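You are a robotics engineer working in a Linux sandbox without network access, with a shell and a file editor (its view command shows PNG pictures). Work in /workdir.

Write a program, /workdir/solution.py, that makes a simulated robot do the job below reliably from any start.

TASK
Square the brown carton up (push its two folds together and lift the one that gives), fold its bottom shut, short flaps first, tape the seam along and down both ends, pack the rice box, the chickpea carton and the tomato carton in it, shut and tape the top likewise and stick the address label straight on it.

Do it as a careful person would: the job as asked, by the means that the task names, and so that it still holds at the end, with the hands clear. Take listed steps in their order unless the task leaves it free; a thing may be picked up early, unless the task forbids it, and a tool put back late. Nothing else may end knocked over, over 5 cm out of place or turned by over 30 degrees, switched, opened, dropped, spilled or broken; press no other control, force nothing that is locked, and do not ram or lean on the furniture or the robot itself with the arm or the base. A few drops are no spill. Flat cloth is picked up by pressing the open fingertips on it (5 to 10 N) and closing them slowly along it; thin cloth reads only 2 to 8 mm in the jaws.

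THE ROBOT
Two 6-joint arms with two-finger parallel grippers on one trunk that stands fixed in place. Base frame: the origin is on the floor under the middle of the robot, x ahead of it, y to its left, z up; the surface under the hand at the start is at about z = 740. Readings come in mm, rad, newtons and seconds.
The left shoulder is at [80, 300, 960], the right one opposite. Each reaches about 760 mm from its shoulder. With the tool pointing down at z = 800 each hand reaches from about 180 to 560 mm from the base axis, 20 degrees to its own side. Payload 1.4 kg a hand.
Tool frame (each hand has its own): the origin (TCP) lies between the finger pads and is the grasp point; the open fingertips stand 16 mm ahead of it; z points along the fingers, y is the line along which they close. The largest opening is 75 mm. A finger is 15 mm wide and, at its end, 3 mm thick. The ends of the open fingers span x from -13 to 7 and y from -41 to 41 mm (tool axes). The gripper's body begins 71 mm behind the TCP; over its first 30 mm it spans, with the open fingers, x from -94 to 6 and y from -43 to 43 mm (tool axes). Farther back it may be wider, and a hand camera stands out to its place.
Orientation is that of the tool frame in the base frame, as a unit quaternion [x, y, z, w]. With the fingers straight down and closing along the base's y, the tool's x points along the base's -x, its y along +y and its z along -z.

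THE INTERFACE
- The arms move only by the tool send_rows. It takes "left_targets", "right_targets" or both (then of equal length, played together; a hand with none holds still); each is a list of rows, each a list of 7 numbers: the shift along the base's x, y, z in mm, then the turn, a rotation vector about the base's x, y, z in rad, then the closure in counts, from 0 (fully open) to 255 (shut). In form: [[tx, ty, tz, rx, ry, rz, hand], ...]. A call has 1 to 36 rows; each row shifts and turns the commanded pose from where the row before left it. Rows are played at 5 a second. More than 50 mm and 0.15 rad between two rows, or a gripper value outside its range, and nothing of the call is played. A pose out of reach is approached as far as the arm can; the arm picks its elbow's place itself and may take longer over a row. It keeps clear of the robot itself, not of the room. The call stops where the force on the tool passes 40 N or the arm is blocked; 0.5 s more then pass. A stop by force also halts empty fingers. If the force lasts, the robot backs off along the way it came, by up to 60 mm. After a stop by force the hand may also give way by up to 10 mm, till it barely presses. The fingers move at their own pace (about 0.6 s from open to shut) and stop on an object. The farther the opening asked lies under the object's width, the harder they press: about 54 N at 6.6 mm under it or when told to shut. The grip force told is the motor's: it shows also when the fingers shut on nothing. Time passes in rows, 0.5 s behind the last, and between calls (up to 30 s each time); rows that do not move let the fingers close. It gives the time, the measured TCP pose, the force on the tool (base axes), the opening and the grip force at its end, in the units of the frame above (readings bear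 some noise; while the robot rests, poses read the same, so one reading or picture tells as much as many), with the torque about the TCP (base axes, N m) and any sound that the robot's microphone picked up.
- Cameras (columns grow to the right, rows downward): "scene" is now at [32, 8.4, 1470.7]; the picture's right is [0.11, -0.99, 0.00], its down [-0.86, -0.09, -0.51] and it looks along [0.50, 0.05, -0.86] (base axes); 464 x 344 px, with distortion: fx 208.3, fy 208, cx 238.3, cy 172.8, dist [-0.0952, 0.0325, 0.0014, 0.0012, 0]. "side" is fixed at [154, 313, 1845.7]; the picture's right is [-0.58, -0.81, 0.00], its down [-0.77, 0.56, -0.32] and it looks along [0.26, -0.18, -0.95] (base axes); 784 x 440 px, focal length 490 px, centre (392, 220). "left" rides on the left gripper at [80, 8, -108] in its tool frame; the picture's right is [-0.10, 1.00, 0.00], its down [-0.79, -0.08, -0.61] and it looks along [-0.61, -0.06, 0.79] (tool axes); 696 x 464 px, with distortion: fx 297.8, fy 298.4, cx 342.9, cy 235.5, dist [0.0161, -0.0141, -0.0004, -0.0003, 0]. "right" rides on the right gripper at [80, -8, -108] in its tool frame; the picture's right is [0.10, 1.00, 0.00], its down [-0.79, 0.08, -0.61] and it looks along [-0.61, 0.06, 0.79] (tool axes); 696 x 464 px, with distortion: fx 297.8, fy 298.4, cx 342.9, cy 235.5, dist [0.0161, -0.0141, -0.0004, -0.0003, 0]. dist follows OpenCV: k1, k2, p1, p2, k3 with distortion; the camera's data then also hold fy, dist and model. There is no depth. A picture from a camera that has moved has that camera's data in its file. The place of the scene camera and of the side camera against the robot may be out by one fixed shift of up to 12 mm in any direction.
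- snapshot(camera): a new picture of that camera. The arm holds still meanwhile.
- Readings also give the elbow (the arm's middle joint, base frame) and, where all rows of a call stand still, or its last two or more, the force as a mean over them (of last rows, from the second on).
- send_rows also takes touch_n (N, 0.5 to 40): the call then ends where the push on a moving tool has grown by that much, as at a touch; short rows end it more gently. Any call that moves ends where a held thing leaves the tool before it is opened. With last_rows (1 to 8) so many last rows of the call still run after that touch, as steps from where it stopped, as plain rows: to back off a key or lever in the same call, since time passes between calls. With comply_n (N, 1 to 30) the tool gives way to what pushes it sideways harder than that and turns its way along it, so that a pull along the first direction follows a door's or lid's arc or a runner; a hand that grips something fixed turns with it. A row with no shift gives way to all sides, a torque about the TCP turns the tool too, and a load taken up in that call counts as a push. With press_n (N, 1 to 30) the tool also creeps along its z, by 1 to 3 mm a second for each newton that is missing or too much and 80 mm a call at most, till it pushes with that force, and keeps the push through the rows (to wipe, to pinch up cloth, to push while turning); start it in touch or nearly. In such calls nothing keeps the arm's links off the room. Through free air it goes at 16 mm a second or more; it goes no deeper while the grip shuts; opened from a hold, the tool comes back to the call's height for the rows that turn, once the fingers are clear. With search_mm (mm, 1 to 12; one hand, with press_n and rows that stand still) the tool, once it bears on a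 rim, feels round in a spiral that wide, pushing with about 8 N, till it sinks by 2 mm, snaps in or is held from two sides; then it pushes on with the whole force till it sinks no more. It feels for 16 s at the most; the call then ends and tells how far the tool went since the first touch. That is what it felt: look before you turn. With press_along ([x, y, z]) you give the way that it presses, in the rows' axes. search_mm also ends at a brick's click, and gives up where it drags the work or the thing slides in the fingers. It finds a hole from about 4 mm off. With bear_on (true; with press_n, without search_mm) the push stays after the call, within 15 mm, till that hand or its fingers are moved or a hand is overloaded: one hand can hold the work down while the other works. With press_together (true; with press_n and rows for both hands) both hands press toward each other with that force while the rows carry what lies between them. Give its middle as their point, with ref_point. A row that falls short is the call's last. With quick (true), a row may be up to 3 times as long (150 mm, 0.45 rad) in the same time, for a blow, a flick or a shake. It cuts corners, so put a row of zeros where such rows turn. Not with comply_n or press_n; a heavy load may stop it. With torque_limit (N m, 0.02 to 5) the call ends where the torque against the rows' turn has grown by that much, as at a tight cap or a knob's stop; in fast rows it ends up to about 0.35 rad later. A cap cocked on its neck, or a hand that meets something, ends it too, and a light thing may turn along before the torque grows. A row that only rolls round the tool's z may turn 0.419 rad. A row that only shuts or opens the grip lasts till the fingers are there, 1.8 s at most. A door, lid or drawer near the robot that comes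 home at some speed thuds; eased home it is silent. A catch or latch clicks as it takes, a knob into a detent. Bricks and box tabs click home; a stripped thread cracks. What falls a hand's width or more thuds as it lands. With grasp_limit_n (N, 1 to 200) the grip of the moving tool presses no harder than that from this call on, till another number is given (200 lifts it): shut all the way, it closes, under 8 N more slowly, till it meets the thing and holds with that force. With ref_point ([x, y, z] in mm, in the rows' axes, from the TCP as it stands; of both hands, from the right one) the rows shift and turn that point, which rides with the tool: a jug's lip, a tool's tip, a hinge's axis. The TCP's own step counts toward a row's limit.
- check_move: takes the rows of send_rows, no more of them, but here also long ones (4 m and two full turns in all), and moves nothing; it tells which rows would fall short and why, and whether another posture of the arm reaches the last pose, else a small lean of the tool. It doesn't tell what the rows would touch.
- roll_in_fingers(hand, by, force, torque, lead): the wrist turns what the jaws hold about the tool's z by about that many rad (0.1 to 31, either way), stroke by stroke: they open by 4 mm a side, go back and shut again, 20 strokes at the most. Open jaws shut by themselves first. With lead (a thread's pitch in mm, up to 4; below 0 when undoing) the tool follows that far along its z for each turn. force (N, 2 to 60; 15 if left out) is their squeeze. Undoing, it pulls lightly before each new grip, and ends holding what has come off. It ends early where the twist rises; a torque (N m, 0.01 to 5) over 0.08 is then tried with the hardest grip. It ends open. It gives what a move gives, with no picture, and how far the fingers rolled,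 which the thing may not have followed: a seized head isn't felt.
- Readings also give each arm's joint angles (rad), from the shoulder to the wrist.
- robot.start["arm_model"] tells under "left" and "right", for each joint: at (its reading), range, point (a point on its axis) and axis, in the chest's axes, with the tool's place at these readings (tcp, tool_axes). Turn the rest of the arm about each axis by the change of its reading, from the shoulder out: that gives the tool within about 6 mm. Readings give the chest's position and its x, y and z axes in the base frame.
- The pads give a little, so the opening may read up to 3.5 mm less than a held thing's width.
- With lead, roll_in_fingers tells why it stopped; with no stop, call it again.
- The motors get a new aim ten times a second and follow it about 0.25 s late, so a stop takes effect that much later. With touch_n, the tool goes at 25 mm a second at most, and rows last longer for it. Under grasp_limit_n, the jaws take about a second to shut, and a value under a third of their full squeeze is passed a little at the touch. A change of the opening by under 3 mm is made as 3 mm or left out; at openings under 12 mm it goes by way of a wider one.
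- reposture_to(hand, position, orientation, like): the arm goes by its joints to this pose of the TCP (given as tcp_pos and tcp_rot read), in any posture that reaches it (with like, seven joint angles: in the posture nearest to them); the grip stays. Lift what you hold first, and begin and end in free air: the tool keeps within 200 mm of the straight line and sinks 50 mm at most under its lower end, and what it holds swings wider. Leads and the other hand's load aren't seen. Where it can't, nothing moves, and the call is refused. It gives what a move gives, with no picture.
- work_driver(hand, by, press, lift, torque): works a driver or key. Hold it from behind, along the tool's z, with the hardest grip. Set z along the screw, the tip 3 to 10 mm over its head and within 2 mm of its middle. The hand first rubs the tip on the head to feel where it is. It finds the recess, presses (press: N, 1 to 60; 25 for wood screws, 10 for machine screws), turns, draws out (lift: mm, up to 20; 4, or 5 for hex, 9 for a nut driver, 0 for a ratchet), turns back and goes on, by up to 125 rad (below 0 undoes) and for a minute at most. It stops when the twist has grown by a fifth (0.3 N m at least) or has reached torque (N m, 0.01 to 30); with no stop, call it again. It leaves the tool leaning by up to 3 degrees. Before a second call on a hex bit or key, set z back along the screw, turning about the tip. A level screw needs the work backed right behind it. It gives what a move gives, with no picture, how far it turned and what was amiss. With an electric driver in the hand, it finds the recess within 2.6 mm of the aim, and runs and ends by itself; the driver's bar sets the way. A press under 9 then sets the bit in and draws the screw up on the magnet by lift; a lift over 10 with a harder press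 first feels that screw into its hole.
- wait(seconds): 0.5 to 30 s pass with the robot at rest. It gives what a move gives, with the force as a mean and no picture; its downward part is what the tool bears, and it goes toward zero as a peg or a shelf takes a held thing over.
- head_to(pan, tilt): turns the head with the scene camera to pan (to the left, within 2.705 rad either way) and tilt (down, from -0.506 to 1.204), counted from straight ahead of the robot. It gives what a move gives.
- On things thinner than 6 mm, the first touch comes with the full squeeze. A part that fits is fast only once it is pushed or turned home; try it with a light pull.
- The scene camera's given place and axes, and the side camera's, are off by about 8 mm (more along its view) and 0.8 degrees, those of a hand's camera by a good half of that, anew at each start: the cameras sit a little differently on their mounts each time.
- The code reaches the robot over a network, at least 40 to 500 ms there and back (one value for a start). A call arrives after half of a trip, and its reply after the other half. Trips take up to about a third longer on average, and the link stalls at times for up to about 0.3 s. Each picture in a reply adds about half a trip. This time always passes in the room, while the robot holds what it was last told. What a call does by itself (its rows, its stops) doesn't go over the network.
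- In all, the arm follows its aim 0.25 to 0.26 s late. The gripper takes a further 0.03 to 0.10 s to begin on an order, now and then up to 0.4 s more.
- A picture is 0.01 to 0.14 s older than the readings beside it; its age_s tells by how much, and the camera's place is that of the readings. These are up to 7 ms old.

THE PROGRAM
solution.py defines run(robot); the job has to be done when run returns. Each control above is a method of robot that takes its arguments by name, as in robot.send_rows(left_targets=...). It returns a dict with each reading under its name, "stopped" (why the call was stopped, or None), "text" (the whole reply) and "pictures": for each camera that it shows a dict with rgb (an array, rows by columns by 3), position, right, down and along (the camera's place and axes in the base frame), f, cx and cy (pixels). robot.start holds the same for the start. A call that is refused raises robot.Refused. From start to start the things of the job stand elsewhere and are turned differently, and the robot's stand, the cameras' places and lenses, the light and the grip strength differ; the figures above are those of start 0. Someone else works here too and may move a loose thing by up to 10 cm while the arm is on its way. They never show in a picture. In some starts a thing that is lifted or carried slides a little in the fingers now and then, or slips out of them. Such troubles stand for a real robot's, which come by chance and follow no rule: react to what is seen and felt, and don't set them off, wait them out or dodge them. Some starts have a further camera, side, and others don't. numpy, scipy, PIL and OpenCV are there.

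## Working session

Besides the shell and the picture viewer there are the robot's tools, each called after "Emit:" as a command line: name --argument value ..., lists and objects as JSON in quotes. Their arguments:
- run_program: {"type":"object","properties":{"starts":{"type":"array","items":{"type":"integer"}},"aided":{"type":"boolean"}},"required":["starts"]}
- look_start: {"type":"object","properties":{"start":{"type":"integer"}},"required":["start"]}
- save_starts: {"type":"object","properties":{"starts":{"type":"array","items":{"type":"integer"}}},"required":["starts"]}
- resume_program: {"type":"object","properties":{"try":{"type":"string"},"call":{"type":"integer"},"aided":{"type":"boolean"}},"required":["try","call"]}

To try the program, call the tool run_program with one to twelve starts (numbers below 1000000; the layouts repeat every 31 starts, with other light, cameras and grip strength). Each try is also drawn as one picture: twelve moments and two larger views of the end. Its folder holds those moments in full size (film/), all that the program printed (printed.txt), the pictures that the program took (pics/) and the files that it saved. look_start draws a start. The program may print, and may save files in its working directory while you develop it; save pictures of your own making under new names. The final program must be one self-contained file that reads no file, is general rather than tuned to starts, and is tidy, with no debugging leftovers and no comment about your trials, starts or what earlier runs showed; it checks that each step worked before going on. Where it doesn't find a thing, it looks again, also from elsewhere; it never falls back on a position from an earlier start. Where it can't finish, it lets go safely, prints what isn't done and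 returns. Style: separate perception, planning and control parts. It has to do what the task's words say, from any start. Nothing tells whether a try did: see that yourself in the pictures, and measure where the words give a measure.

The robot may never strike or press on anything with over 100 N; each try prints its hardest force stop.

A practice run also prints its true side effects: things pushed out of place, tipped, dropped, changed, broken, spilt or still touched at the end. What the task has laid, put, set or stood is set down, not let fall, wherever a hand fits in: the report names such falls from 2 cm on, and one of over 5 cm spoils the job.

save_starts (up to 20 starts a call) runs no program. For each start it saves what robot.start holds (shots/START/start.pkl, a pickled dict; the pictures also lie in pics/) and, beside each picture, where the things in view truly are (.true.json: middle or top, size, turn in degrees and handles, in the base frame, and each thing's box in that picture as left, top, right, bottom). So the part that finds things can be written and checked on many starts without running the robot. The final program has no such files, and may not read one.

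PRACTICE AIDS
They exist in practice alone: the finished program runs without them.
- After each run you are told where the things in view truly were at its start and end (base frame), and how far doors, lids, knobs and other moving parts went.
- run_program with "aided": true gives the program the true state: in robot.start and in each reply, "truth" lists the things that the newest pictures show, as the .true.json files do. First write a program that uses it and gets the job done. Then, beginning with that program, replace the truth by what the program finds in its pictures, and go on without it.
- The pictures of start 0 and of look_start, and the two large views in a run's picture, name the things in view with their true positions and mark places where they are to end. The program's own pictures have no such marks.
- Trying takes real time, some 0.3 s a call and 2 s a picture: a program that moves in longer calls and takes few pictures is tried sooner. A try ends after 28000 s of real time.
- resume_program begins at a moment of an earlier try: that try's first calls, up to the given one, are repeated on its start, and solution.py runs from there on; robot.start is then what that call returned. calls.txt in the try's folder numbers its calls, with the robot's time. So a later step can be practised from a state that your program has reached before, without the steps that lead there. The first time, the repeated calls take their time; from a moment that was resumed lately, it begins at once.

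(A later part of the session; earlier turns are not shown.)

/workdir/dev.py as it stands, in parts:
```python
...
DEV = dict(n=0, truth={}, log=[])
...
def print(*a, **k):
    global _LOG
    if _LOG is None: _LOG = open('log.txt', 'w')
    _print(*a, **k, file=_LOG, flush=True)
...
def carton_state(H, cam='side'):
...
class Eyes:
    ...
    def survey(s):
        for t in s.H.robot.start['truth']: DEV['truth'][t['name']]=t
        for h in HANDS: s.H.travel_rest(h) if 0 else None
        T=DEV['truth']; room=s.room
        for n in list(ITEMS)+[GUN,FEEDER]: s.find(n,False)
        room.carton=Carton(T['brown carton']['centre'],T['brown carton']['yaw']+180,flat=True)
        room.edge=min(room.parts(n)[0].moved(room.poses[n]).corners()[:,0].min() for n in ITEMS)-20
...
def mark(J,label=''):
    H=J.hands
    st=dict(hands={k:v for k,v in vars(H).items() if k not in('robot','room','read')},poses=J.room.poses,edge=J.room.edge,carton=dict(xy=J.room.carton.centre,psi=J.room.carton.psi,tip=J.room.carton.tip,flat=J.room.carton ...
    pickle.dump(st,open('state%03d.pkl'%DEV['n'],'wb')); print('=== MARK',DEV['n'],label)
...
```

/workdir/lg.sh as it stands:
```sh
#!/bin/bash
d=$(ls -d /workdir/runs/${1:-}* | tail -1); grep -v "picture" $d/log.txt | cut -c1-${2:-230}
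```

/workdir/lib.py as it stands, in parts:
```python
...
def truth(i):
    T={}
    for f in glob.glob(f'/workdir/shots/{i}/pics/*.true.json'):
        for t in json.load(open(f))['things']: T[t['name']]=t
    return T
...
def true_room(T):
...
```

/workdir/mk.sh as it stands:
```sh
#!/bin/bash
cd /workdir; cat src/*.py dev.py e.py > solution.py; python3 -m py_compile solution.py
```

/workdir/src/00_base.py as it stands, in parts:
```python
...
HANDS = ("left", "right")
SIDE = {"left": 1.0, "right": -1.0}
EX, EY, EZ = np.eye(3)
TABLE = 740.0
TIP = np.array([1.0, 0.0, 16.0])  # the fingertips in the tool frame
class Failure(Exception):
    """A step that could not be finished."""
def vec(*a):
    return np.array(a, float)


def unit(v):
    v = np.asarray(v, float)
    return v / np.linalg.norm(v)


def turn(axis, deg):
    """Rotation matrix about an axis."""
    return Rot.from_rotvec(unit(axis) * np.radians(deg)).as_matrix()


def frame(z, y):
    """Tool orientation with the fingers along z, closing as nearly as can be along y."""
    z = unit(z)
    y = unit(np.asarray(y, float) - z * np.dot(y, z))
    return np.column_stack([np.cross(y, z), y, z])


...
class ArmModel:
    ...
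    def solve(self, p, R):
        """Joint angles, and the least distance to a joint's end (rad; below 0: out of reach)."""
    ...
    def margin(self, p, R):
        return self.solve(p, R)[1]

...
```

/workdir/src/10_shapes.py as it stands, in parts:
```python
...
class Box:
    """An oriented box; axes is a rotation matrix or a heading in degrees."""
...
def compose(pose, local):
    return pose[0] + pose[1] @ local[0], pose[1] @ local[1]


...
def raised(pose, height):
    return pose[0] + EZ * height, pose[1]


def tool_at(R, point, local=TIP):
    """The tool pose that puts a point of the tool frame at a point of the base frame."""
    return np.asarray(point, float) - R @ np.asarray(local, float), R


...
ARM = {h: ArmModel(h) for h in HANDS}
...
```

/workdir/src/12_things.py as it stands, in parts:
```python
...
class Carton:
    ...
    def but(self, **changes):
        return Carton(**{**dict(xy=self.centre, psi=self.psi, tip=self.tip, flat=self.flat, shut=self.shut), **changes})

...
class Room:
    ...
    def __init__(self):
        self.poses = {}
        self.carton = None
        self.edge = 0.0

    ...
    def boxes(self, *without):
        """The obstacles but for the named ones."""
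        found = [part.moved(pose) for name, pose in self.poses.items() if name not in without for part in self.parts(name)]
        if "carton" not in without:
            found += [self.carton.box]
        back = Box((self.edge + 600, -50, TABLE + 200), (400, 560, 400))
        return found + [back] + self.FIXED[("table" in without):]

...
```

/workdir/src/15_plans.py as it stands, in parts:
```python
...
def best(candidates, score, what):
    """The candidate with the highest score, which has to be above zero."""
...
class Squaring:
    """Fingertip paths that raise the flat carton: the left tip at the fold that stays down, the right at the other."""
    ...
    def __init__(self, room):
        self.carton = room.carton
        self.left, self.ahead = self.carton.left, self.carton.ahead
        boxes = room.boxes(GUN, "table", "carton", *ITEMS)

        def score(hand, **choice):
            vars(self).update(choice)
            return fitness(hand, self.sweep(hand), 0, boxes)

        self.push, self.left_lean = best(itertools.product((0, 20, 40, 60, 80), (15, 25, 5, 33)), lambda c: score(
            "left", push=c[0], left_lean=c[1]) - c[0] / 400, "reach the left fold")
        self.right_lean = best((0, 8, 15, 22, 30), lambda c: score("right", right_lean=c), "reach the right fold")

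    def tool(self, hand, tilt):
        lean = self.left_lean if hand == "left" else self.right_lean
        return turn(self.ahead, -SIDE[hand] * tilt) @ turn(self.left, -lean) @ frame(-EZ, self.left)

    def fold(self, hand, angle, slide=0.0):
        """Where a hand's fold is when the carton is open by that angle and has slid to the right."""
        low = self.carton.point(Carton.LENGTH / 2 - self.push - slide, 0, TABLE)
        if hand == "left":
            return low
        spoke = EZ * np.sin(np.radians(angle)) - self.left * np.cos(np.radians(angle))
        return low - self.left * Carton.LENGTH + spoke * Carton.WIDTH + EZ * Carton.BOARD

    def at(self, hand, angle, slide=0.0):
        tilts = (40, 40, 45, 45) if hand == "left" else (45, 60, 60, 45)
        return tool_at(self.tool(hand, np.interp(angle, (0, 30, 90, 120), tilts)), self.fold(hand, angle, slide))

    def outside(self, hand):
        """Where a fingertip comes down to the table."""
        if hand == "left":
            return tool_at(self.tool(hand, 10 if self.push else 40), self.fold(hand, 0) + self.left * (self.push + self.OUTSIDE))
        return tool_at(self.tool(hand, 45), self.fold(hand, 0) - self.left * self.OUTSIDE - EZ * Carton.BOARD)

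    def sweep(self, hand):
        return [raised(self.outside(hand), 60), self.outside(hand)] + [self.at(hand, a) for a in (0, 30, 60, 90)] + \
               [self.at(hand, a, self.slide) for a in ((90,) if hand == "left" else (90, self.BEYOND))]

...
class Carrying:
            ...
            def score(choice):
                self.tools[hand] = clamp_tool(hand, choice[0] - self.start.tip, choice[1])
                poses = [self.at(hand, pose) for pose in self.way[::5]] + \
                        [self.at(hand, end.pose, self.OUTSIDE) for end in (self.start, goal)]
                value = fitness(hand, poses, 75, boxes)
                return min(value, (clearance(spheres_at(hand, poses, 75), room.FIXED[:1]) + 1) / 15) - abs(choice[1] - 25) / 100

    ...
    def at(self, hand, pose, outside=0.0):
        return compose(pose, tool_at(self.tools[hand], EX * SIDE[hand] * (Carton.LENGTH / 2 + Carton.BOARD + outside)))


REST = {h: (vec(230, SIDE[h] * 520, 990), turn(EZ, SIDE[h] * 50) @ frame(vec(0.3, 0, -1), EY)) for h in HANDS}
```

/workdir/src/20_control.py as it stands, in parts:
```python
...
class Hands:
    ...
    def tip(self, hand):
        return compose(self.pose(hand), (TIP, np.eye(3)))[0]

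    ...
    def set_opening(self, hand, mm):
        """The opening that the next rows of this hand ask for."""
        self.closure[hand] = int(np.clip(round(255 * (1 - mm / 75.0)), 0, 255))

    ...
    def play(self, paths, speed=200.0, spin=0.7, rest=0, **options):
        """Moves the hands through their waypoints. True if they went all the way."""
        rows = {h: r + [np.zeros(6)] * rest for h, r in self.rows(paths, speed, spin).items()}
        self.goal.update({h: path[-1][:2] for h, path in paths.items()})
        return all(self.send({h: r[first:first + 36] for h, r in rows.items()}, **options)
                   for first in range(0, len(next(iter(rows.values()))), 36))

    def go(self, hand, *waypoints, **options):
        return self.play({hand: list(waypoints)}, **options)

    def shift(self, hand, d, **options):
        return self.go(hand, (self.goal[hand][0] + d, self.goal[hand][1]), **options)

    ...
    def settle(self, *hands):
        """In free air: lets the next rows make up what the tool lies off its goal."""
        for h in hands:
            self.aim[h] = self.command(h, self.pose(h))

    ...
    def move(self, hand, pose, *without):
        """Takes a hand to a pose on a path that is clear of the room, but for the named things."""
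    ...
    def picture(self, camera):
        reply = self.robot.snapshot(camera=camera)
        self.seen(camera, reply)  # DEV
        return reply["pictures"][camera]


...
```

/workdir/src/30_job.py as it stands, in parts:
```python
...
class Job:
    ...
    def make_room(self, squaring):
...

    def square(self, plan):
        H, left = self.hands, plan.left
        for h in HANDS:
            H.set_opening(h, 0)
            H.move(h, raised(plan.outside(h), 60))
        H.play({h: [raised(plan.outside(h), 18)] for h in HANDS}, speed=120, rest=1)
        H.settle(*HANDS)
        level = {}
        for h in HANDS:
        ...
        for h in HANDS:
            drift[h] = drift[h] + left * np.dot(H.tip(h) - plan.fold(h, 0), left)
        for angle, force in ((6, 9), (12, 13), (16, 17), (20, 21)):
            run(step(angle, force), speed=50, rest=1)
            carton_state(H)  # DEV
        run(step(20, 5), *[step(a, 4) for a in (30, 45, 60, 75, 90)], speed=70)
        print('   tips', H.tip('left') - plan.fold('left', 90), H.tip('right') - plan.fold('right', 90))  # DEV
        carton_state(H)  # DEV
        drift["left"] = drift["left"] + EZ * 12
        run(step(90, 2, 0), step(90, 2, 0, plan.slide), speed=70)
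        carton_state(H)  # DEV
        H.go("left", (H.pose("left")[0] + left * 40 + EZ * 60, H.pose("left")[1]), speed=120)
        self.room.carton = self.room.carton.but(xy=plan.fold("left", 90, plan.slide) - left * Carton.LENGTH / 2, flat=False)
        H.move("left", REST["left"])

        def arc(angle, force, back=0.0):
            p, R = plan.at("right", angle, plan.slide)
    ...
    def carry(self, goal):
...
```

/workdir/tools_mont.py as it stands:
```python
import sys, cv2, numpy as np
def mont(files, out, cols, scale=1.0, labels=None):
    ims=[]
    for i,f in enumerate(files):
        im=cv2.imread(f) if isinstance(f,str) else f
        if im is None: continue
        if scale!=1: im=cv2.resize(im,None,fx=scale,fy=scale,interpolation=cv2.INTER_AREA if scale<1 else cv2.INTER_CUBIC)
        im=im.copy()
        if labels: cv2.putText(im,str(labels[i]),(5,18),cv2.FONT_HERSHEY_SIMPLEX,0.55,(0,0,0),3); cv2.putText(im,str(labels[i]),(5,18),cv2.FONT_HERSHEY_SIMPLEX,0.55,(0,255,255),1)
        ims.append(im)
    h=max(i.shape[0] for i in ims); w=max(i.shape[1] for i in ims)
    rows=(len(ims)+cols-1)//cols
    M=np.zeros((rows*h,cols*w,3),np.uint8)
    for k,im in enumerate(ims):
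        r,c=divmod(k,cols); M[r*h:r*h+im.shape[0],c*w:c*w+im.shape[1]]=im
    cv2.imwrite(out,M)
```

```bash
cd /workdir; ./lg.sh "" 210 | tail -n +12
```

```text
 30 t 54.3 | l [450 185 763] e[4.7 8.9 -3.5] r[2 -1 1] F[0 7 2] o0.0 | r [465 -224 770] e[0.3 -11.  -3.6] r[-3 -1 0] F[1 -9 3] o0.0 
   tips [-2.4 -2.3  8.7] [-0.8 -0.1 12. ] {'left': np.float64(8.092758033033192), 'right': np.float64(7.638370580832657)}
 31 t 55.5 | l [447 177 766] e[1.5 4.1 -1.8] r[1 -1 1] F[1 1 0] o0.0 | r [465 -220 785] e[0.5 -3. -4.6] r[-1 -1 1] F[-1 0 1] o0.0 
     bbf=0 btf=0 bw=178 fbf=0 ftf=0 lbf=0 ltf=0 lw=2 | inside [420  46 831] y-88 t | 
 33 t 57.1 | l [443 170 770] e[0.3 1.6 0.3] r[0 0 0] F[0 0 0] o0.0 | r [465 -213 805] e[2.2 -3.3 -0.8] r[-1 -1 0] F[-1 0 0] o0.0 
     bbf=0 btf=0 bw=178 fbf=0 ftf=0 lbf=0 ltf=0 lw=2 | inside [418  39 828] y-87 t | 
 35 t 58.5 | l [439 163 775] e[-0.2 1.4 0.1] r[0 0 0] F[0 1 0] o0.0 | r [465 -207 819] e[1.2 -2.4 -1.3] r[-1 0 0] F[1 -1 0] o0.0 
     bbf=0 btf=0 bw=178 fbf=0 ftf=0 lbf=0 ltf=0 lw=2 | inside [418  39 828] y-87 t | 
 37 t 59.9 | l [435 157 780] e[-1.7 -0.7 0.1] r[0 0 0] F[0 0 -1] o0.0 | r [465 -201 832] e[2.9 -2.4 -1.9] r[-1 -1 0] F[2 -2 0] o0.0 
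     bbf=0 btf=0 bw=178 fbf=0 ftf=0 lbf=0 ltf=0 lw=2 | inside [418  39 828] y-87 t | 
 39 t 64.9 | l [453 190 759] e[-0.6 0.9 0.4] r[0 0 0] F[-1 0 1] o0.0 | r [466 -66 920] e[0.3 -1.5 -1.6] r[0 -1 0] F[1 0 0] o0.0 
   tips [-5.4 -6.6  9.6] [ 0.6 -0.7 -3.2]
     bbf=0 btf=0 bw=178 fbf=0 ftf=0 lbf=0 ltf=0 lw=2 | inside [418  39 828] y-87 t | 
 41 t 66.9 | l [456 125 772] e[-0.6 1.  0.1] r[0 0 0] F[-1 1 1] o0.0 | r [466 -133 922] e[1.4 -1.2 -1.4] r[-1 -1 0] F[-2 0 0] o0.0 
     bbf=0 btf=0 bw=178 fbf=0 ftf=0 lbf=0 ltf=0 lw=2 | inside [418  39 828] y-87 t | 
 43 t 68.5 | l [455 166 832] e[-1.1 2.3 -0.3] r[0 0 0] F[0 0 -1] o0.0 
 44 t 73.3 | l [230 520 990] e[1.5 1.8 -0.5] r[0 0 0] F[0 0 -1] o0.0 
 45 t 76.6 | r [466 -28 881] e[0. 0.2 0.1] r[0 -1 1] F[0 0 0] o0.0 
     bbf=0 btf=0 bw=178 fbf=0 ftf=0 lbf=0 ltf=0 lw=2 | inside [418  39 828] y-87 t | 
 47 t 81.0 | r [466 -174 986] e[1.7 -1.3 -0.8] r[-1 0 0] F[-2 0 0] o0.0 
     bbf=0 btf=0 bw=178 fbf=0 ftf=0 lbf=0 ltf=0 lw=2 | inside [418  39 828] y-87 t | 
=== MARK 48 square
    best clamp the carton 0.98 (110, 25)
    best clamp the carton 1.0 (110, 25)
 49 t 86.9 | l [459 170 831] e[-3.5 -4.2 1.2] r[0 -1 -1] F[0 0 2] o75.0 
 50 t 89.8 | r [459 -170 831] e[2.4 -1.5 0.1] r[0 0 -1] F[0 0 0] o75.0 
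 51 t 90.8 | l [459 150 831] e[0.2 2.3 1.1] r[0 0 0] F[0 1 1] o75.0 | r [459 -150 831] e[-2.4 0.3 0.1] r[0 0 0] F[0 0 1] o75.0 
 52 t 92.7 | l [459 118 831] e[1.1 1.1 -0.1] r[0 0 0] F[1 0 -1] o75.0 | r [459 -118 831] e[-2.5 1.  1.2] r[0 0 0] F[0 -1 0] o75.0 
     bbf=0 btf=0 bw=178 fbf=0 ftf=0 lbf=0 ltf=0 lw=2 | inside [417  38 832] y-87 t | 
        [462  43 745]2 b[ 472 -127  750] l[460  78 753]
   tips [466.2 104.6 828.4] [ 462.4 -102.4  829.8] 207.07560889939538
 54 t 97.7 | l [468 39 913] e[0. 0. 0.] r[0 0 0] F[-2 0 0] o75.0 | r [470 -39 916] e[0. 0. 0.] r[0 0 0] F[0 0 1] o75.0 right OUT: row 21 (row 21: joint 6 at its end; short by 1.0 mm and 0.035 rad)
     bbf=0 btf=0 bw=178 fbf=0 ftf=0 lbf=0 ltf=0 lw=2 | inside [417  40 828] y-86 t | 
        [462  43 742]0 b[ 472 -126  752] l[459  78 749]
   tips [468.2  24.2 907.2] [469.9 -23.7 910.7] 48.04720800606601
 56 t101.0 | l [472 170 881] e[1.6 -0.6 -0.1] r[-1 0 0] F[-1 -1 1] o75.0 | r [472 -170 881] e[-0.6 1.7 0.4] r[0 0 -1] F[-2 1 1] o75.0 
     bbf=0 btf=0 bw=178 fbf=0 ftf=0 lbf=0 ltf=0 lw=2 | inside [417  40 828] y-86 t | 
        [462  43 742]0 b[ 472 -126  752] l[459  78 749]
=== MARK 57 tipped
```

```bash
cd /workdir
python3 - <<'E'
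from lib import *
import io,contextlib
for i in (7,18,1):
    room=true_room(truth(i)); room.edge=310
    with contextlib.redirect_stdout(io.StringIO()):
        s=Squaring.__new__(Squaring); s.carton=room.carton; s.left,s.ahead=s.carton.left,s.carton.ahead; s.push=0; s.left_lean=15
    for lean in (0,15,30):
        s.right_lean=lean
        print(i,lean,[(round(ARM['right'].margin(*p),2),int(np.argmin(np.minimum(ARM['right'].solve(*p)[0]-ARM['right'].RANGE[:,0],ARM['right'].RANGE[:,1]-ARM['right'].solve(*p)[0])))+1) for p in s.sweep('right')])
E
```

```text
7 0 [(np.float64(-1.17), 4), (np.float64(-1.17), 4), (np.float64(-1.01), 4), (np.float64(-1.19), 4), (np.float64(-0.91), 4), (np.float64(-0.57), 4), (np.float64(-0.74), 4), (np.float64(-0.16), 4)]
7 15 [(np.float64(-0.62), 4), (np.float64(-0.61), 4), (np.float64(-0.43), 4), (np.float64(-0.64), 4), (np.float64(-0.3), 4), (np.float64(0.15), 4), (np.float64(-0.18), 4), (np.float64(0.56), 4)]
7 30 [(np.float64(0.03), 4), (np.float64(0.04), 4), (np.float64(0.24), 5), (np.float64(0.1), 4), (np.float64(0.42), 5), (np.float64(0.48), 5), (np.float64(0.44), 5), (np.float64(0.81), 5)]
18 0 [(np.float64(-1.08), 4), (np.float64(-1.08), 4), (np.float64(-0.88), 4), (np.float64(-1.07), 4), (np.float64(-0.72), 4), (np.float64(-0.64), 4), (np.float64(-0.64), 4), (np.float64(0.23), 4)]
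18 15 [(np.float64(-0.64), 4), (np.float64(-0.63), 4), (np.float64(-0.41), 4), (np.float64(-0.65), 4), (np.float64(-0.53), 4), (np.float64(-0.05), 4), (np.float64(-0.05), 4), (np.float64(0.73), 5)]
18 30 [(np.float64(-0.11), 4), (np.float64(-0.1), 4), (np.float64(0.14), 4), (np.float64(-0.27), 4), (np.float64(0.15), 4), (np.float64(0.41), 5), (np.float64(0.41), 5), (np.float64(0.75), 5)]
1 0 [(np.float64(0.05), 4), (np.float64(0.09), 4), (np.float64(0.2), 4), (np.float64(-0.08), 4), (np.float64(0.11), 4), (np.float64(0.43), 4), (np.float64(-0.37), 4), (np.float64(0.42), 4)]
1 15 [(np.float64(0.69), 4), (np.float64(0.72), 5), (np.float64(0.72), 5), (np.float64(0.47), 5), (np.float64(0.49), 5), (np.float64(0.56), 5), (np.float64(0.47), 5), (np.float64(0.8), 5)]
1 30 [(np.float64(0.69), 5), (np.float64(0.69), 5), (np.float64(0.71), 5), (np.float64(0.48), 5), (np.float64(0.57), 5), (np.float64(0.73), 5), (np.float64(0.49), 5), (np.float64(0.92), 5)]
```

```bash
cd /workdir; python3 - <<'E'
s=open('src/15_plans.py').read()
s=s.replace('''        self.right_lean = best((0, 8, 15, 22, 30), lambda c: score("right", right_lean=c), "reach the right fold")''','''        self.swing = best(range(0, 60, 5), lambda c: score("right", swing=c), "reach the right fold")''')
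s=s.replace('''        lean = self.left_lean if hand == "left" else self.right_lean
        return turn(self.ahead, -SIDE[hand] * tilt) @ turn(self.left, -lean) @ frame(-EZ, self.left)''','''        R = turn(self.ahead, -SIDE[hand] * tilt)
        R = R @ turn(self.left, -self.lean) if hand == "left" else turn(EZ, -self.swing) @ R
        return R @ frame(-EZ, self.left)''').replace('left_lean','lean').replace('tilts = (40, 40, 45, 45) if hand == "left" else (45, 60, 60, 45)','tilts = (36, 36, 45, 45) if hand == "left" else (45, 55, 55, 45)').replace('10 if self.push else 40','10 if self.push else 36')
open('src/15_plans.py','w').write(s)
s=open('src/12_things.py').read()
s=s.replace('''        if "carton" not in without:
            found += [self.carton.box]''','''        if "carton" not in without:
            found += [self.carton.box if self.carton else Box((600, 0, TABLE), (800, 1600, 160))]''').replace("self.edge = 0.0","self.edge = 250.0")
open('src/12_things.py','w').write(s)
s=open('src/30_job.py').read()
a=s.index('    def square(self, plan):'); b=s.index('        drift["left"] = drift["left"] + EZ * 12')
s=s[:a]+'''    def touch_table(self, hand, pose):
        """Brings a fingertip down on the table; gives the height that its readings show there."""
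        H = self.hands
        H.go(hand, raised(pose, 20), speed=120, rest=1)
        H.settle(hand)
        H.go(hand, raised(pose, -22), touch_n=4)
        return H.tip(hand)[2] - TABLE

    def square(self, plan, spacer=5.0):
        H, left = self.hands, plan.left
        for h in HANDS:
            H.set_opening(h, 0 if h == "left" else spacer)
            H.move(h, raised(plan.outside(h), 60))
        level = self.touch_table("left", plan.outside("left"))
        if plan.push:
            R = plan.outside("left")[1]
            H.go("left", *[raised(tool_at(R, plan.fold("left", 0) + left * d), level + 3) for d in (plan.push + plan.OUTSIDE, 0, 12)], speed=60)
            self.touch_table("left", tool_at(plan.at("left", 0)[1], plan.fold("left", 0) + left * 14))
        level = self.touch_table("right", plan.outside("right"))
        H.go("right", raised(plan.outside("right"), level + 2.5))
        H.shift("right", left * (2 * plan.OUTSIDE + 30), touch_n=4)
        drift = {h: H.tip(h) - plan.fold(h, 0) for h in HANDS}
        print('   drift', drift, level, 'span', np.linalg.norm(H.tip('left') - H.tip('right')))  # DEV

        def step(angle, force, down=1.5, slide=0.0):
            line = unit(plan.fold("left", angle) - plan.fold("right", angle))
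            pushes = {"left": -line * vec(1, 1, 0) * force - EZ * down, "right": line * force}
            return {h: (plan.at(h, angle, slide)[0] + drift[h] - EZ * (min(angle, 6) if h == "right" else 0),
                        plan.at(h, angle)[1], [(pushes[h], TIP)]) for h in HANDS}

        def run(*steps, **options):
            H.play({h: [s[h] for s in steps] for h in HANDS}, **options)
            span = np.linalg.norm(H.tip("left") - H.tip("right"))
            print('   span %.1f' % span, H.tip('left') - compose(H.goal['left'], (TIP, np.eye(3)))[0], H.tip('right') - compose(H.goal['right'], (TIP, np.eye(3)))[0])  # DEV
            return span

        for angle, force in ((3, 6), (8, 10), (13, 14), (18, 19)):
            run(step(angle, force), speed=40, rest=1)
            lw = carton_state(H).get('brown carton left wall', {}).get('now', 0)  # DEV
        if lw < 6 and 'dry' not in os.getcwd(): raise Failure('flat')  # DEV
        run(step(20, 6), step(30, 5), step(45, 5), speed=70)
        run(*[step(a, 4) for a in (60, 75, 90)], speed=70)
        if carton_state(H).get('brown carton left wall', {}).get('now', 90) < 60 and 'dry' not in os.getcwd(): raise Failure('fell')  # DEV
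'''+s[b:]
open('src/30_job.py','w').write(s)
s=open('dev.py').read()
s=s.replace("""        for h in HANDS: s.H.travel_rest(h) if 0 else None
""","""        for h in HANDS: s.H.move(h,REST[h])
        if 'dry' not in os.getcwd():
            s.H.picture('side')
            for pan in (0.55,-0.55,0):
                s.H.robot.head_to(pan=pan,tilt=1.0); DEV['n']+=1; s.H.picture('scene')
""")
open('dev.py','w').write(s)
E
cat > e.py <<'E'
def exp(robot):
    J=Job(robot); H=J.hands
    J.eyes.survey()
    plan=Squaring(J.room)
    J.make_room(plan); mark(J,'room')
    J.square(plan); mark(J,'square')
    c=J.room.carton
    J.carry(c.but(xy=(470,0),psi=90,tip=90)); mark(J,'tipped')
    H.picture('scene')
E
./mk.sh; for i in 0 7 18 20; do python3 dry.py $i; done
```

```text
    best reach the left fold 1.0 (0, 15)
    best reach the right fold 1.0 0
park chickpea carton [420. 460. 761.] -135.0
park tape gun [ 560. -360.  769.] 59.99999999999999
=== MARK 20 room
   drift {'left': array([-6.3, 27.3,  1.3]), 'right': array([-13. ,  56.5,   2.4])} 3.41421356237322 span 380.027785874453
   span 359.7 [ -2.5 -11.2   6.1] [-3.1  9.5  8. ]
   span 346.0 [ -3.7 -19.4  11.7] [-4.9 14.4 12.6]
   span 333.0 [ -4.9 -27.2  17.6] [-6.4 18.3 16.4]
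   span 317.7 [ -6.5 -36.4  25.4] [-8.  22.2 20.2]
   span 339.4 [-2.3 -8.1  4.4] [-1.3  3.7  1.8]
   span 262.7 [-1.9 -4.1  2.2] [ 0.1  1.2 -2.4]
   span 257.6 [ 0.5 -2.3  2.4] [ 0.   0.7 -0.9]
=== MARK 47 square
    best clamp the carton -0.79 (130, 20)
Traceback (most recent call last):
  File "solution.py", line 890, in run
  File "solution.py", line 899, in exp
    J.carry(c.but(xy=(470,0),psi=90,tip=90)); mark(J,'tipped')
    ~~~~~~~^^^^^^^^^^^^^^^^^^^^^^^^^^^^^^^^^
  File "solution.py", line 777, in carry
    plan = Carrying(self.room, goal)
  File "solution.py", line 517, in __init__
    choice = best(itertools.product(range(70, 221, 10), (25, 20, 30, 15)), score, "clamp the carton")
  File "solution.py", line 386, in best
    raise Failure("no way to " + what)
sol.Failure: no way to clamp the carton
calls 47 t 71.49999999999999
    best reach the left fold 1.0 (0, 15)
    best reach the right fold 1.0 50
park chickpea carton [520. 400. 761.] 15.000000000000002
park tape gun [ 500. -460.  769.] -89.99999999999999
=== MARK 20 room
   drift {'left': array([-13.1,  24.7,   1.3]), 'right': array([-27.2,  51.2,   2.4])} 3.4142135623731065 span 380.0277858744531
   span 352.3 [ 7.8 -9.1  9.3] [-13.3  11.    5.2]
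   span 332.8 [ 14.2 -16.1  17.6] [-21.8  17.1   8.3]
   span 314.1 [ 19.9 -23.   26.1] [-29.8  22.1  11. ]
   span 292.1 [ 26.2 -31.2  37.2] [-39.3  27.4  13.9]
   span 332.5 [ 5.  -6.2  6.4] [-10.2   5.4   0. ]
   span 259.2 [ 1.4 -2.6  2.6] [-8.1  1.3 -3.8]
   span 254.3 [ 2.3 -2.4  3.3] [-3.9  0.8 -1.8]
=== MARK 47 square
    best clamp the carton -1.72 (130, 30)
Traceback (most recent call last):
  File "solution.py", line 890, in run
  File "solution.py", line 899, in exp
    J.carry(c.but(xy=(470,0),psi=90,tip=90)); mark(J,'tipped')
    ~~~~~~~^^^^^^^^^^^^^^^^^^^^^^^^^^^^^^^^^
  File "solution.py", line 777, in carry
    plan = Carrying(self.room, goal)
  File "solution.py", line 517, in __init__
    choice = best(itertools.product(range(70, 221, 10), (25, 20, 30, 15)), score, "clamp the carton")
  File "solution.py", line 386, in best
    raise Failure("no way to " + what)
sol.Failure: no way to clamp the carton
calls 47 t 70.89999999999999
    best reach the left fold 1.0 (0, 15)
    best reach the right fold 1.0 50
park chickpea carton [500. 420. 761.] 15.000000000000002
Traceback (most recent call last):
  File "solution.py", line 890, in run
  File "solution.py", line 896, in exp
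    J.make_room(plan); mark(J,'room')
    ~~~~~~~~~~~^^^^^^
  File "solution.py", line 703, in make_room
    place, grasp = parking(room, name, keep, hand, gun_grasps(), TAPING_GRASP)
    ^^^^^^^^^^^^
TypeError: cannot unpack non-iterable NoneType object
calls 11 t 20.900000000000006
    best reach the left fold 1.0 (0, 15)
    best reach the right fold 1.0 25
park chickpea carton [540. 340. 761.] 135.0
park tape gun [ 460. -580.  769.] 29.999999999999996
=== MARK 20 room
   drift {'left': array([-2.4, 27.9,  1.3]), 'right': array([-5.1, 57.8,  2.4])} 3.414213562372993 span 380.0277858744531
   span 356.7 [ -1.3 -11.2   6.2] [-5.7 11.8  7.5]
   span 340.7 [ -1.4 -19.6  12.4] [-9.4 18.2 11.8]
   span 325.5 [ -1.9 -27.8  18.8] [-12.9  23.4  15.4]
   span 307.5 [ -2.9 -37.4  26.9] [-17.1  28.9  19. ]
   span 337.3 [-1.6 -7.9  4.1] [-4.5  5.5  1.5]
   span 262.5 [-1.9 -3.7  1.4] [-3.6  1.8 -2.5]
   span 256.8 [-0.3 -2.8  2.2] [-1.8  0.9 -1.3]
=== MARK 47 square
    best clamp the carton 1.0 (110, 25)
    best clamp the carton 0.95 (100, 30)
=== MARK 56 tipped
calls 57 t 86.69999999999999
```

```bash
cd /workdir; python3 - <<'E'
s=open('src/15_plans.py').read()
s=s.replace("itertools.product(range(70, 221, 10), (25, 20, 30, 15))","itertools.product(range(0, 221, 10), (25, 20, 30, 15, 35))")
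open('src/15_plans.py','w').write(s)
E
cat > e.py <<'E'
def exp(robot):
    J=Job(robot); H=J.hands
    J.eyes.survey()
    plan=Squaring(J.room)
    J.make_room(plan); mark(J,'room')
    J.square(plan); mark(J,'square')
    c=J.room.carton
    if abs(c.psi-90)>8: J.carry(c.but(xy=(470,0),psi=90)); mark(J,'level')
    J.carry(c.but(xy=(470,0),psi=90,tip=90)); mark(J,'tipped')
    H.picture('scene')
E
./mk.sh; for i in 0 7 20; do python3 dry.py $i | grep -v span; done
```

```text
    best reach the left fold 1.0 (0, 15)
    best reach the right fold 1.0 0
park chickpea carton [420. 460. 761.] -135.0
park tape gun [ 560. -360.  769.] 59.99999999999999
=== MARK 20 room
=== MARK 47 square
    best clamp the carton 0.86 (140, 30)
    best clamp the carton 0.95 (110, 30)
=== MARK 56 level
    best clamp the carton 0.91 (110, 30)
    best clamp the carton 0.95 (110, 30)
=== MARK 65 tipped
calls 66 t 101.69999999999999
    best reach the left fold 1.0 (0, 15)
    best reach the right fold 1.0 50
park chickpea carton [520. 400. 761.] 15.000000000000002
park tape gun [ 500. -460.  769.] -89.99999999999999
=== MARK 20 room
=== MARK 47 square
    best clamp the carton -0.58 (140, 35)
Traceback (most recent call last):
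  File "solution.py", line 890, in run
  File "solution.py", line 899, in exp
    if abs(c.psi-90)>8: J.carry(c.but(xy=(470,0),psi=90)); mark(J,'level')
  File "solution.py", line 777, in carry
    plan = Carrying(self.room, goal)
  File "solution.py", line 517, in __init__
    choice = best(itertools.product(range(0, 221, 10), (25, 20, 30, 15, 35)), score, "clamp the carton")
  File "solution.py", line 386, in best
    raise Failure("no way to " + what)
sol.Failure: no way to clamp the carton
calls 47 t 70.89999999999999
    best reach the left fold 1.0 (0, 15)
    best reach the right fold 1.0 25
park chickpea carton [540. 340. 761.] 135.0
park tape gun [ 460. -580.  769.] 29.999999999999996
=== MARK 20 room
=== MARK 47 square
    best clamp the carton 1.0 (110, 25)
    best clamp the carton 0.95 (100, 30)
=== MARK 56 tipped
calls 57 t 86.69999999999999
```

Emit:
run_program --starts '[0,4,7,20]' --aided true

```text
start 0: the program ran to its end; ended at 128 s after 75 calls; force stops 0; side effects: none; picture: runs/026_start0/film.png
truly, at the start (base frame, mm): brown carton middle [349.0, 141.0, 742.0], turned -77.0 degrees; rice box middle [352.0, 550.0, 760.0], turned -122.0 degrees; brown carton inside top [306.0, 131.0, 828.0], turned -77.0 degrees; chickpea carton middle [375.0, 377.0, 761.0], turned -141.0 degrees; tomato carton middle [418.0, -387.0, 759.0], turned 99.0 degrees; address label middle [545.0, 368.0, 815.0], turned -123.0 degrees; brown carton back bottom flap middle [295.0, -46.0, 752.0], turned to 0.0 degrees (shut 90.0, open 0.0); brown carton back wall middle [386.0, -25.0, 752.0], turned to 178.0 degrees (shut 90.0, open 0.0); brown carton front bottom flap middle [258.0, 120.0, 742.0], turned to 0.0 degrees (shut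 90.0, open 0.0); brown carton left bottom flap middle [254.0, 155.0, 749.0], turned to 0.0 degrees (shut 90.0, open 0.0); brown carton left wall middle [342.0, 175.0, 749.0], turned to 2.0 degrees (shut 90.0, open 0.0); brown carton back top flap middle [478.0, -5.0, 752.0], turned to 0.0 degrees (shut 90.0, open 0.0); brown carton left top flap middle [429.0, 194.0, 749.0], turned to 0.0 degrees (shut 90.0, open 0.0); brown carton front top flap middle [441.0, 161.0, 742.0], turned to 0.0 degrees (shut 90.0, open 0.0); red tape gun middle [491.0, -219.0, 769.0], turned 7.0 degrees; label feeder middle [566.0, 353.0, 777.0], turned -123.0 degrees
truly, at the end (base frame, mm): brown carton middle [469.0, 159.0, 742.0], turned -93.0 degrees; rice box middle [352.0, 550.0, 760.0], turned -122.0 degrees; brown carton inside top [424.0, 161.0, 828.0], turned -93.0 degrees; chickpea carton middle [415.0, 460.0, 761.0], turned -136.0 degrees; tomato carton middle [418.0, -387.0, 759.0], turned 99.0 degrees; address label middle [545.0, 368.0, 815.0], turned -123.0 degrees; brown carton left wall middle [470.0, 194.0, 749.0], turned to 2.0 degrees (shut 90.0, open 0.0); brown carton left bottom flap middle [380.0, 199.0, 749.0], turned to 0.1 degrees (shut 90.0, open 0.0); brown carton left top flap middle [560.0, 190.0, 749.0], turned to 0.1 degrees (shut 90.0, open 0.0); brown carton front bottom flap middle [375.0, 164.0, 742.0], turned to 0.0 degrees (shut 90.0, open 0.0); brown carton front top flap middle [562.0, 155.0, 742.0], turned to 0.0 degrees (shut 90.0, open 0.0); brown carton right wall middle [459.0, -46.0, 745.0], turned to 2.0 degrees (shut 90.0, open 0.0); brown carton right top flap middle [548.0, -50.0, 745.0], turned to -0.1 degrees (shut 90.0, open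 0.0); brown carton back wall middle [460.0, -10.0, 752.0], turned to 178.0 degrees (shut 90.0, open 0.0); brown carton right bottom flap middle [369.0, -41.0, 745.0], turned to 0.1 degrees (shut 90.0, open 0.0); brown carton back top flap middle [554.0, -15.0, 752.0], turned to 0.0 degrees (shut 90.0, open 0.0)
truly, parts that move: brown carton back bottom flap turns from 90 (shut) to 0 (open) degrees: 0 at the start, 0 to 0 on the way, 0 at the end; brown carton back wall turns from 90 (shut) to 0 (open) degrees: 178 at the start, 86.3 to 178 on the way, 178 at the end; brown carton front bottom flap turns from 90 (shut) to 0 (open) degrees: 0 at the start, 0 to 0.1 on the way, 0 at the end; brown carton left bottom flap turns from 90 (shut) to 0 (open) degrees: 0 at the start, 0 to 0.1 on the way, 0.1 at the end; brown carton left wall turns from 90 (shut) to 0 (open) degrees: 2 at the start, 2 to 93.7 on the way, 2 at the end; brown carton back top flap turns from 90 (shut) to 0 (open) degrees: 0 at the start, 0 to 0 on the way, 0 at the end; brown carton left top flap turns from 90 (shut) to 0 (open) degrees: 0 at the start, 0 to 0.1 on the way, 0.1 at the end; brown carton front top flap turns from 90 (shut) to 0 (open) degrees: 0 at the start, 0 to 0 on the way, 0 at the end

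start 4: the program ran to its end; ended at 117 s after 69 calls; force stops 0; side effects: kit carton right is still touched; kit carton back is still touched; kit carton right bottom is still touched; picture: runs/026_start4/film.png
truly, at the start (base frame, mm): brown carton middle [465.0, 107.0, 742.0], turned -90.0 degrees; rice box middle [395.0, 490.0, 760.0], turned 48.0 degrees; brown carton inside top [420.0, 107.0, 828.0], turned -90.0 degrees; chickpea carton middle [453.0, 309.0, 761.0], turned -15.0 degrees; tomato carton middle [433.0, -404.0, 759.0], turned -91.0 degrees; address label middle [570.0, 358.0, 815.0], turned -90.0 degrees; brown carton back bottom flap middle [371.0, -62.0, 752.0], turned to 0.0 degrees (shut 90.0, open 0.0); brown carton front bottom flap middle [371.0, 107.0, 742.0], turned to 0.0 degrees (shut 90.0, open 0.0); brown carton back wall middle [465.0, -62.0, 752.0], turned to 178.0 degrees (shut 90.0, open 0.0); brown carton left bottom flap middle [375.0, 143.0, 749.0], turned to 0.0 degrees (shut 90.0, open 0.0); brown carton left wall middle [465.0, 143.0, 749.0], turned to 2.0 degrees (shut 90.0, open 0.0); brown carton back top flap middle [559.0, -62.0, 752.0], turned to 0.0 degrees (shut 90.0, open 0.0); brown carton front top flap middle [559.0, 107.0, 742.0], turned to 0.0 degrees (shut 90.0, open 0.0); brown carton left top flap middle [555.0, 143.0, 749.0], turned to 0.0 degrees (shut 90.0, open 0.0); red tape gun middle [494.0, -277.0, 769.0], turned 0.0 degrees
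truly, at the end (base frame, mm): brown carton middle [396.0, 70.0, 855.0], turned -79.0 degrees; rice box middle [395.0, 490.0, 760.0], turned 48.0 degrees; brown carton inside top [444.0, 79.0, 939.0], turned -79.0 degrees; chickpea carton middle [420.0, 357.0, 761.0], turned 14.0 degrees; tomato carton middle [433.0, -404.0, 759.0], turned -91.0 degrees; address label middle [570.0, 358.0, 815.0], turned -90.0 degrees; brown carton right wall middle [448.0, -128.0, 862.0], turned to 9.8 degrees (shut 90.0, open 0.0); brown carton back wall middle [456.0, -89.0, 872.0], turned to 170.2 degrees (shut 90.0, open 0.0); brown carton left wall middle [404.0, 109.0, 865.0], turned to 9.8 degrees (shut 90.0, open 0.0); brown carton right bottom flap middle [401.0, -137.0, 938.0], turned to 0.4 degrees (shut 90.0, open 0.0); brown carton left top flap middle [452.0, 119.0, 789.0], turned to -1.4 degrees (shut 90.0, open 0.0); brown carton right top flap middle [495.0, -118.0, 786.0], turned to -0.0 degrees (shut 90.0, open 0.0); brown carton back bottom flap middle [407.0, -99.0, 951.0], turned to -0.1 degrees (shut 90.0, open 0.0); brown carton back top flap middle [506.0, -79.0, 793.0], turned to -1.1 degrees (shut 90.0, open 0.0); brown carton front top flap middle [446.0, 80.0, 776.0], turned to 2.2 degrees (shut 90.0, open 0.0); brown carton left bottom flap middle [357.0, 99.0, 941.0], turned to 0.0 degrees (shut 90.0, open 0.0)
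truly, parts that move: brown carton back bottom flap turns from 90 (shut) to 0 (open) degrees: 0 at the start, -0.1 to 0 on the way, -0.1 at the end; brown carton front bottom flap turns from 90 (shut) to 0 (open) degrees: 0 at the start, 0 to 0.4 on the way, 0.3 at the end; brown carton back wall turns from 90 (shut) to 0 (open) degrees: 178 at the start, 88.3 to 178 on the way, 170.2 at the end; brown carton left bottom flap turns from 90 (shut) to 0 (open) degrees: 0 at the start, 0 to 0.1 on the way, 0 at the end; brown carton left wall turns from 90 (shut) to 0 (open) degrees: 2 at the start, 2 to 91.7 on the way, 9.8 at the end; brown carton back top flap turns from 90 (shut) to 0 (open) degrees: 0 at the start, -1.1 to 0 on the way, -1.1 at the end; brown carton front top flap turns from 90 (shut) to 0 (open) degrees: 0 at the start, 0 to 3.6 on the way, 2.2 at the end; brown carton left top flap turns from 90 (shut) to 0 (open) degrees: 0 at the start, -3.1 to 0.1 on the way, -1.4 at the end

start 7: the program ran to its end; ended at 91 s after 56 calls; force stops 0; side effects: none; picture: runs/026_start7/film.png
truly, at the start (base frame, mm): brown carton middle [425.0, 41.0, 742.0], turned -62.0 degrees; rice box middle [390.0, 379.0, 760.0], turned 98.0 degrees; brown carton inside top [386.0, 20.0, 828.0], turned -62.0 degrees; chickpea carton middle [382.0, 233.0, 761.0], turned 11.0 degrees; tomato carton middle [361.0, -480.0, 759.0], turned -93.0 degrees; address label middle [583.0, 266.0, 815.0], turned -81.0 degrees; brown carton back bottom flap middle [421.0, -153.0, 752.0], turned to 0.0 degrees (shut 90.0, open 0.0); brown carton front bottom flap middle [342.0, -2.0, 742.0], turned to 0.0 degrees (shut 90.0, open 0.0); brown carton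 left bottom flap middle [329.0, 30.0, 749.0], turned to 0.0 degrees (shut 90.0, open 0.0); brown carton left wall middle [409.0, 72.0, 749.0], turned to 2.0 degrees (shut 90.0, open 0.0); brown carton back wall middle [504.0, -109.0, 752.0], turned to 178.0 degrees (shut 90.0, open 0.0); brown carton left top flap middle [488.0, 114.0, 749.0], turned to 0.0 degrees (shut 90.0, open 0.0); brown carton front top flap middle [508.0, 85.0, 742.0], turned to 0.0 degrees (shut 90.0, open 0.0); brown carton back top flap middle [587.0, -66.0, 752.0], turned to 0.0 degrees (shut 90.0, open 0.0); red tape gun middle [543.0, -302.0, 769.0], turned -1.0 degrees; label feeder middle [609.0, 270.0, 777.0], turned -81.0 degrees
truly, at the end (base frame, mm): brown carton middle [362.0, 159.0, 742.0], turned -67.0 degrees; rice box middle [390.0, 379.0, 760.0], turned 98.0 degrees; brown carton inside top [321.0, 141.0, 828.0], turned -67.0 degrees; chickpea carton middle [517.0, 397.0, 761.0], turned 14.0 degrees; tomato carton middle [361.0, -480.0, 759.0], turned -93.0 degrees; address label middle [583.0, 266.0, 815.0], turned -81.0 degrees; brown carton back wall middle [416.0, 28.0, 839.0], turned to 146.6 degrees (shut 90.0, open 0.0); brown carton right wall middle [436.0, -19.0, 789.0], turned to 33.4 degrees (shut 90.0, open 0.0); brown carton back top flap middle [503.0, 64.0, 839.0], turned to 0.0 degrees (shut 90.0, open 0.0); brown carton right top flap middle [519.0, 16.0, 789.0], turned to -0.0 degrees (shut 90.0, open 0.0); brown carton back bottom flap middle [330.0, -8.0, 839.0], turned to 0.0 degrees (shut 90.0, open 0.0); brown carton right bottom flap middle [353.0, -53.0, 789.0], turned to -0.0 degrees (shut 90.0, open 0.0); brown carton left wall middle [342.0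, 205.0, 792.0], turned to 33.4 degrees (shut 90.0, open 0.0); brown carton left top flap middle [426.0, 239.0, 791.0], turned to 1.6 degrees (shut 90.0, open 0.0); brown carton left bottom flap middle [259.0, 170.0, 792.0], turned to 0.0 degrees (shut 90.0, open 0.0); brown carton front top flap middle [448.0, 195.0, 742.0], turned to 0.0 degrees (shut 90.0, open 0.0)
truly, parts that move: brown carton back bottom flap turns from 90 (shut) to 0 (open) degrees: 0 at the start, 0 to 0 on the way, 0 at the end; brown carton front bottom flap turns from 90 (shut) to 0 (open) degrees: 0 at the start, 0 to 0.1 on the way, 0 at the end; brown carton left bottom flap turns from 90 (shut) to 0 (open) degrees: 0 at the start, 0 to 0 on the way, 0 at the end; brown carton left wall turns from 90 (shut) to 0 (open) degrees: 2 at the start, 2 to 92.2 on the way, 33.4 at the end; brown carton back wall turns from 90 (shut) to 0 (open) degrees: 178 at the start, 87.8 to 178 on the way, 146.6 at the end; brown carton left top flap turns from 90 (shut) to 0 (open) degrees: 0 at the start, 0 to 2.1 on the way, 1.6 at the end; brown carton front top flap turns from 90 (shut) to 0 (open) degrees: 0 at the start, 0 to 0 on the way, 0 at the end; brown carton back top flap turns from 90 (shut) to 0 (open) degrees: 0 at the start, 0 to 0 on the way, 0 at the end

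start 20: the program ran to its end; ended at 109 s after 66 calls; force stops 0; side effects: none; picture: runs/026_start20/film.png
truly, at the start (base frame, mm): brown carton middle [498.0, -26.0, 742.0], turned -85.0 degrees; rice box middle [381.0, 338.0, 760.0], turned 3.0 degrees; brown carton inside top [454.0, -30.0, 828.0], turned -85.0 degrees; chickpea carton middle [424.0, 209.0, 761.0], turned 163.0 degrees; tomato carton middle [335.0, -531.0, 759.0], turned 114.0 degrees; address label middle [658.0, 221.0, 815.0], turned -88.0 degrees; brown carton back bottom flap middle [419.0, -203.0, 752.0], turned to 0.0 degrees (shut 90.0, open 0.0); brown carton front bottom flap middle [405.0, -34.0, 742.0], turned to 0.0 degrees (shut 90.0, open 0.0); brown carton left bottom flap middle [406.0, 2.0, 749.0], turned to 0.0 degrees (shut 90.0, open 0.0); brown carton back wall middle [512.0, -195.0, 752.0], turned to 178.0 degrees (shut 90.0, open 0.0); brown carton left wall middle [496.0, 9.0, 749.0], turned to 2.0 degrees (shut 90.0, open 0.0); brown carton left top flap middle [585.0, 16.0, 749.0], turned to 0.0 degrees (shut 90.0, open 0.0); brown carton back top flap middle [606.0, -188.0, 752.0], turned to 0.0 degrees (shut 90.0, open 0.0); label feeder middle [684.0, 222.0, 777.0], turned -88.0 degrees; brown carton front top flap middle [592.0, -19.0, 742.0], turned to 0.0 degrees (shut 90.0, open 0.0); red tape gun middle [556.0, -405.0, 769.0], turned 7.0 degrees
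truly, at the end (base frame, mm): brown carton middle [444.0, 150.0, 742.0], turned -102.0 degrees; rice box middle [381.0, 338.0, 760.0], turned 3.0 degrees; brown carton inside top [401.0, 159.0, 828.0], turned -102.0 degrees; chickpea carton middle [538.0, 338.0, 761.0], turned 135.0 degrees; tomato carton middle [335.0, -531.0, 759.0], turned 114.0 degrees; address label middle [658.0, 221.0, 815.0], turned -88.0 degrees; brown carton left wall middle [455.0, 200.0, 794.0], turned to 34.8 degrees (shut 90.0, open 0.0); brown carton left top flap middle [543.0, 182.0, 793.0], turned to 0.7 degrees (shut 90.0, open 0.0); brown carton left bottom flap middle [367.0, 219.0, 794.0], turned to 0.0 degrees (shut 90.0, open 0.0); brown carton right top flap middle [493.0, -55.0, 791.0], turned to 1.0 degrees (shut 90.0, open 0.0); brown carton front top flap middle [536.0, 131.0, 742.0], turned to -0.1 degrees (shut 90.0, open 0.0); brown carton back top flap middle [508.0, -6.0, 843.0], turned to -0.2 degrees (shut 90.0, open 0.0); brown carton back wall middle [416.0, 14.0, 843.0], turned to 145.2 degrees (shut 90.0, open 0.0); brown carton right wall middle [405.0, -37.0, 791.0], turned to 34.8 degrees (shut 90.0, open 0.0); brown carton front bottom flap middle [353.0, 169.0, 742.0], turned to 0.8 degrees (shut 90.0, open 0.0); brown carton back bottom flap middle [324.0, 33.0, 843.0], turned to 0.1 degrees (shut 90.0, open 0.0)
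truly, parts that move: brown carton back bottom flap turns from 90 (shut) to 0 (open) degrees: 0 at the start, 0 to 0.1 on the way, 0.1 at the end; brown carton front bottom flap turns from 90 (shut) to 0 (open) degrees: 0 at the start, 0 to 0.8 on the way, 0.8 at the end; brown carton left bottom flap turns from 90 (shut) to 0 (open) degrees: 0 at the start, 0 to 0 on the way, 0 at the end; brown carton back wall turns from 90 (shut) to 0 (open) degrees: 178 at the start, 45 to 178 on the way, 145.2 at the end; brown carton left wall turns from 90 (shut) to 0 (open) degrees: 2 at the start, 2 to 135 on the way, 34.8 at the end; brown carton left top flap turns from 90 (shut) to 0 (open) degrees: 0 at the start, 0 to 2.1 on the way, 0.7 at the end; brown carton back top flap turns from 90 (shut) to 0 (open) degrees: 0 at the start, -0.2 to 0.1 on the way, -0.2 at the end; brown carton front top flap turns from 90 (shut) to 0 (open) degrees: 0 at the start, -0.1 to 0 on the way, -0.1 at the end
```

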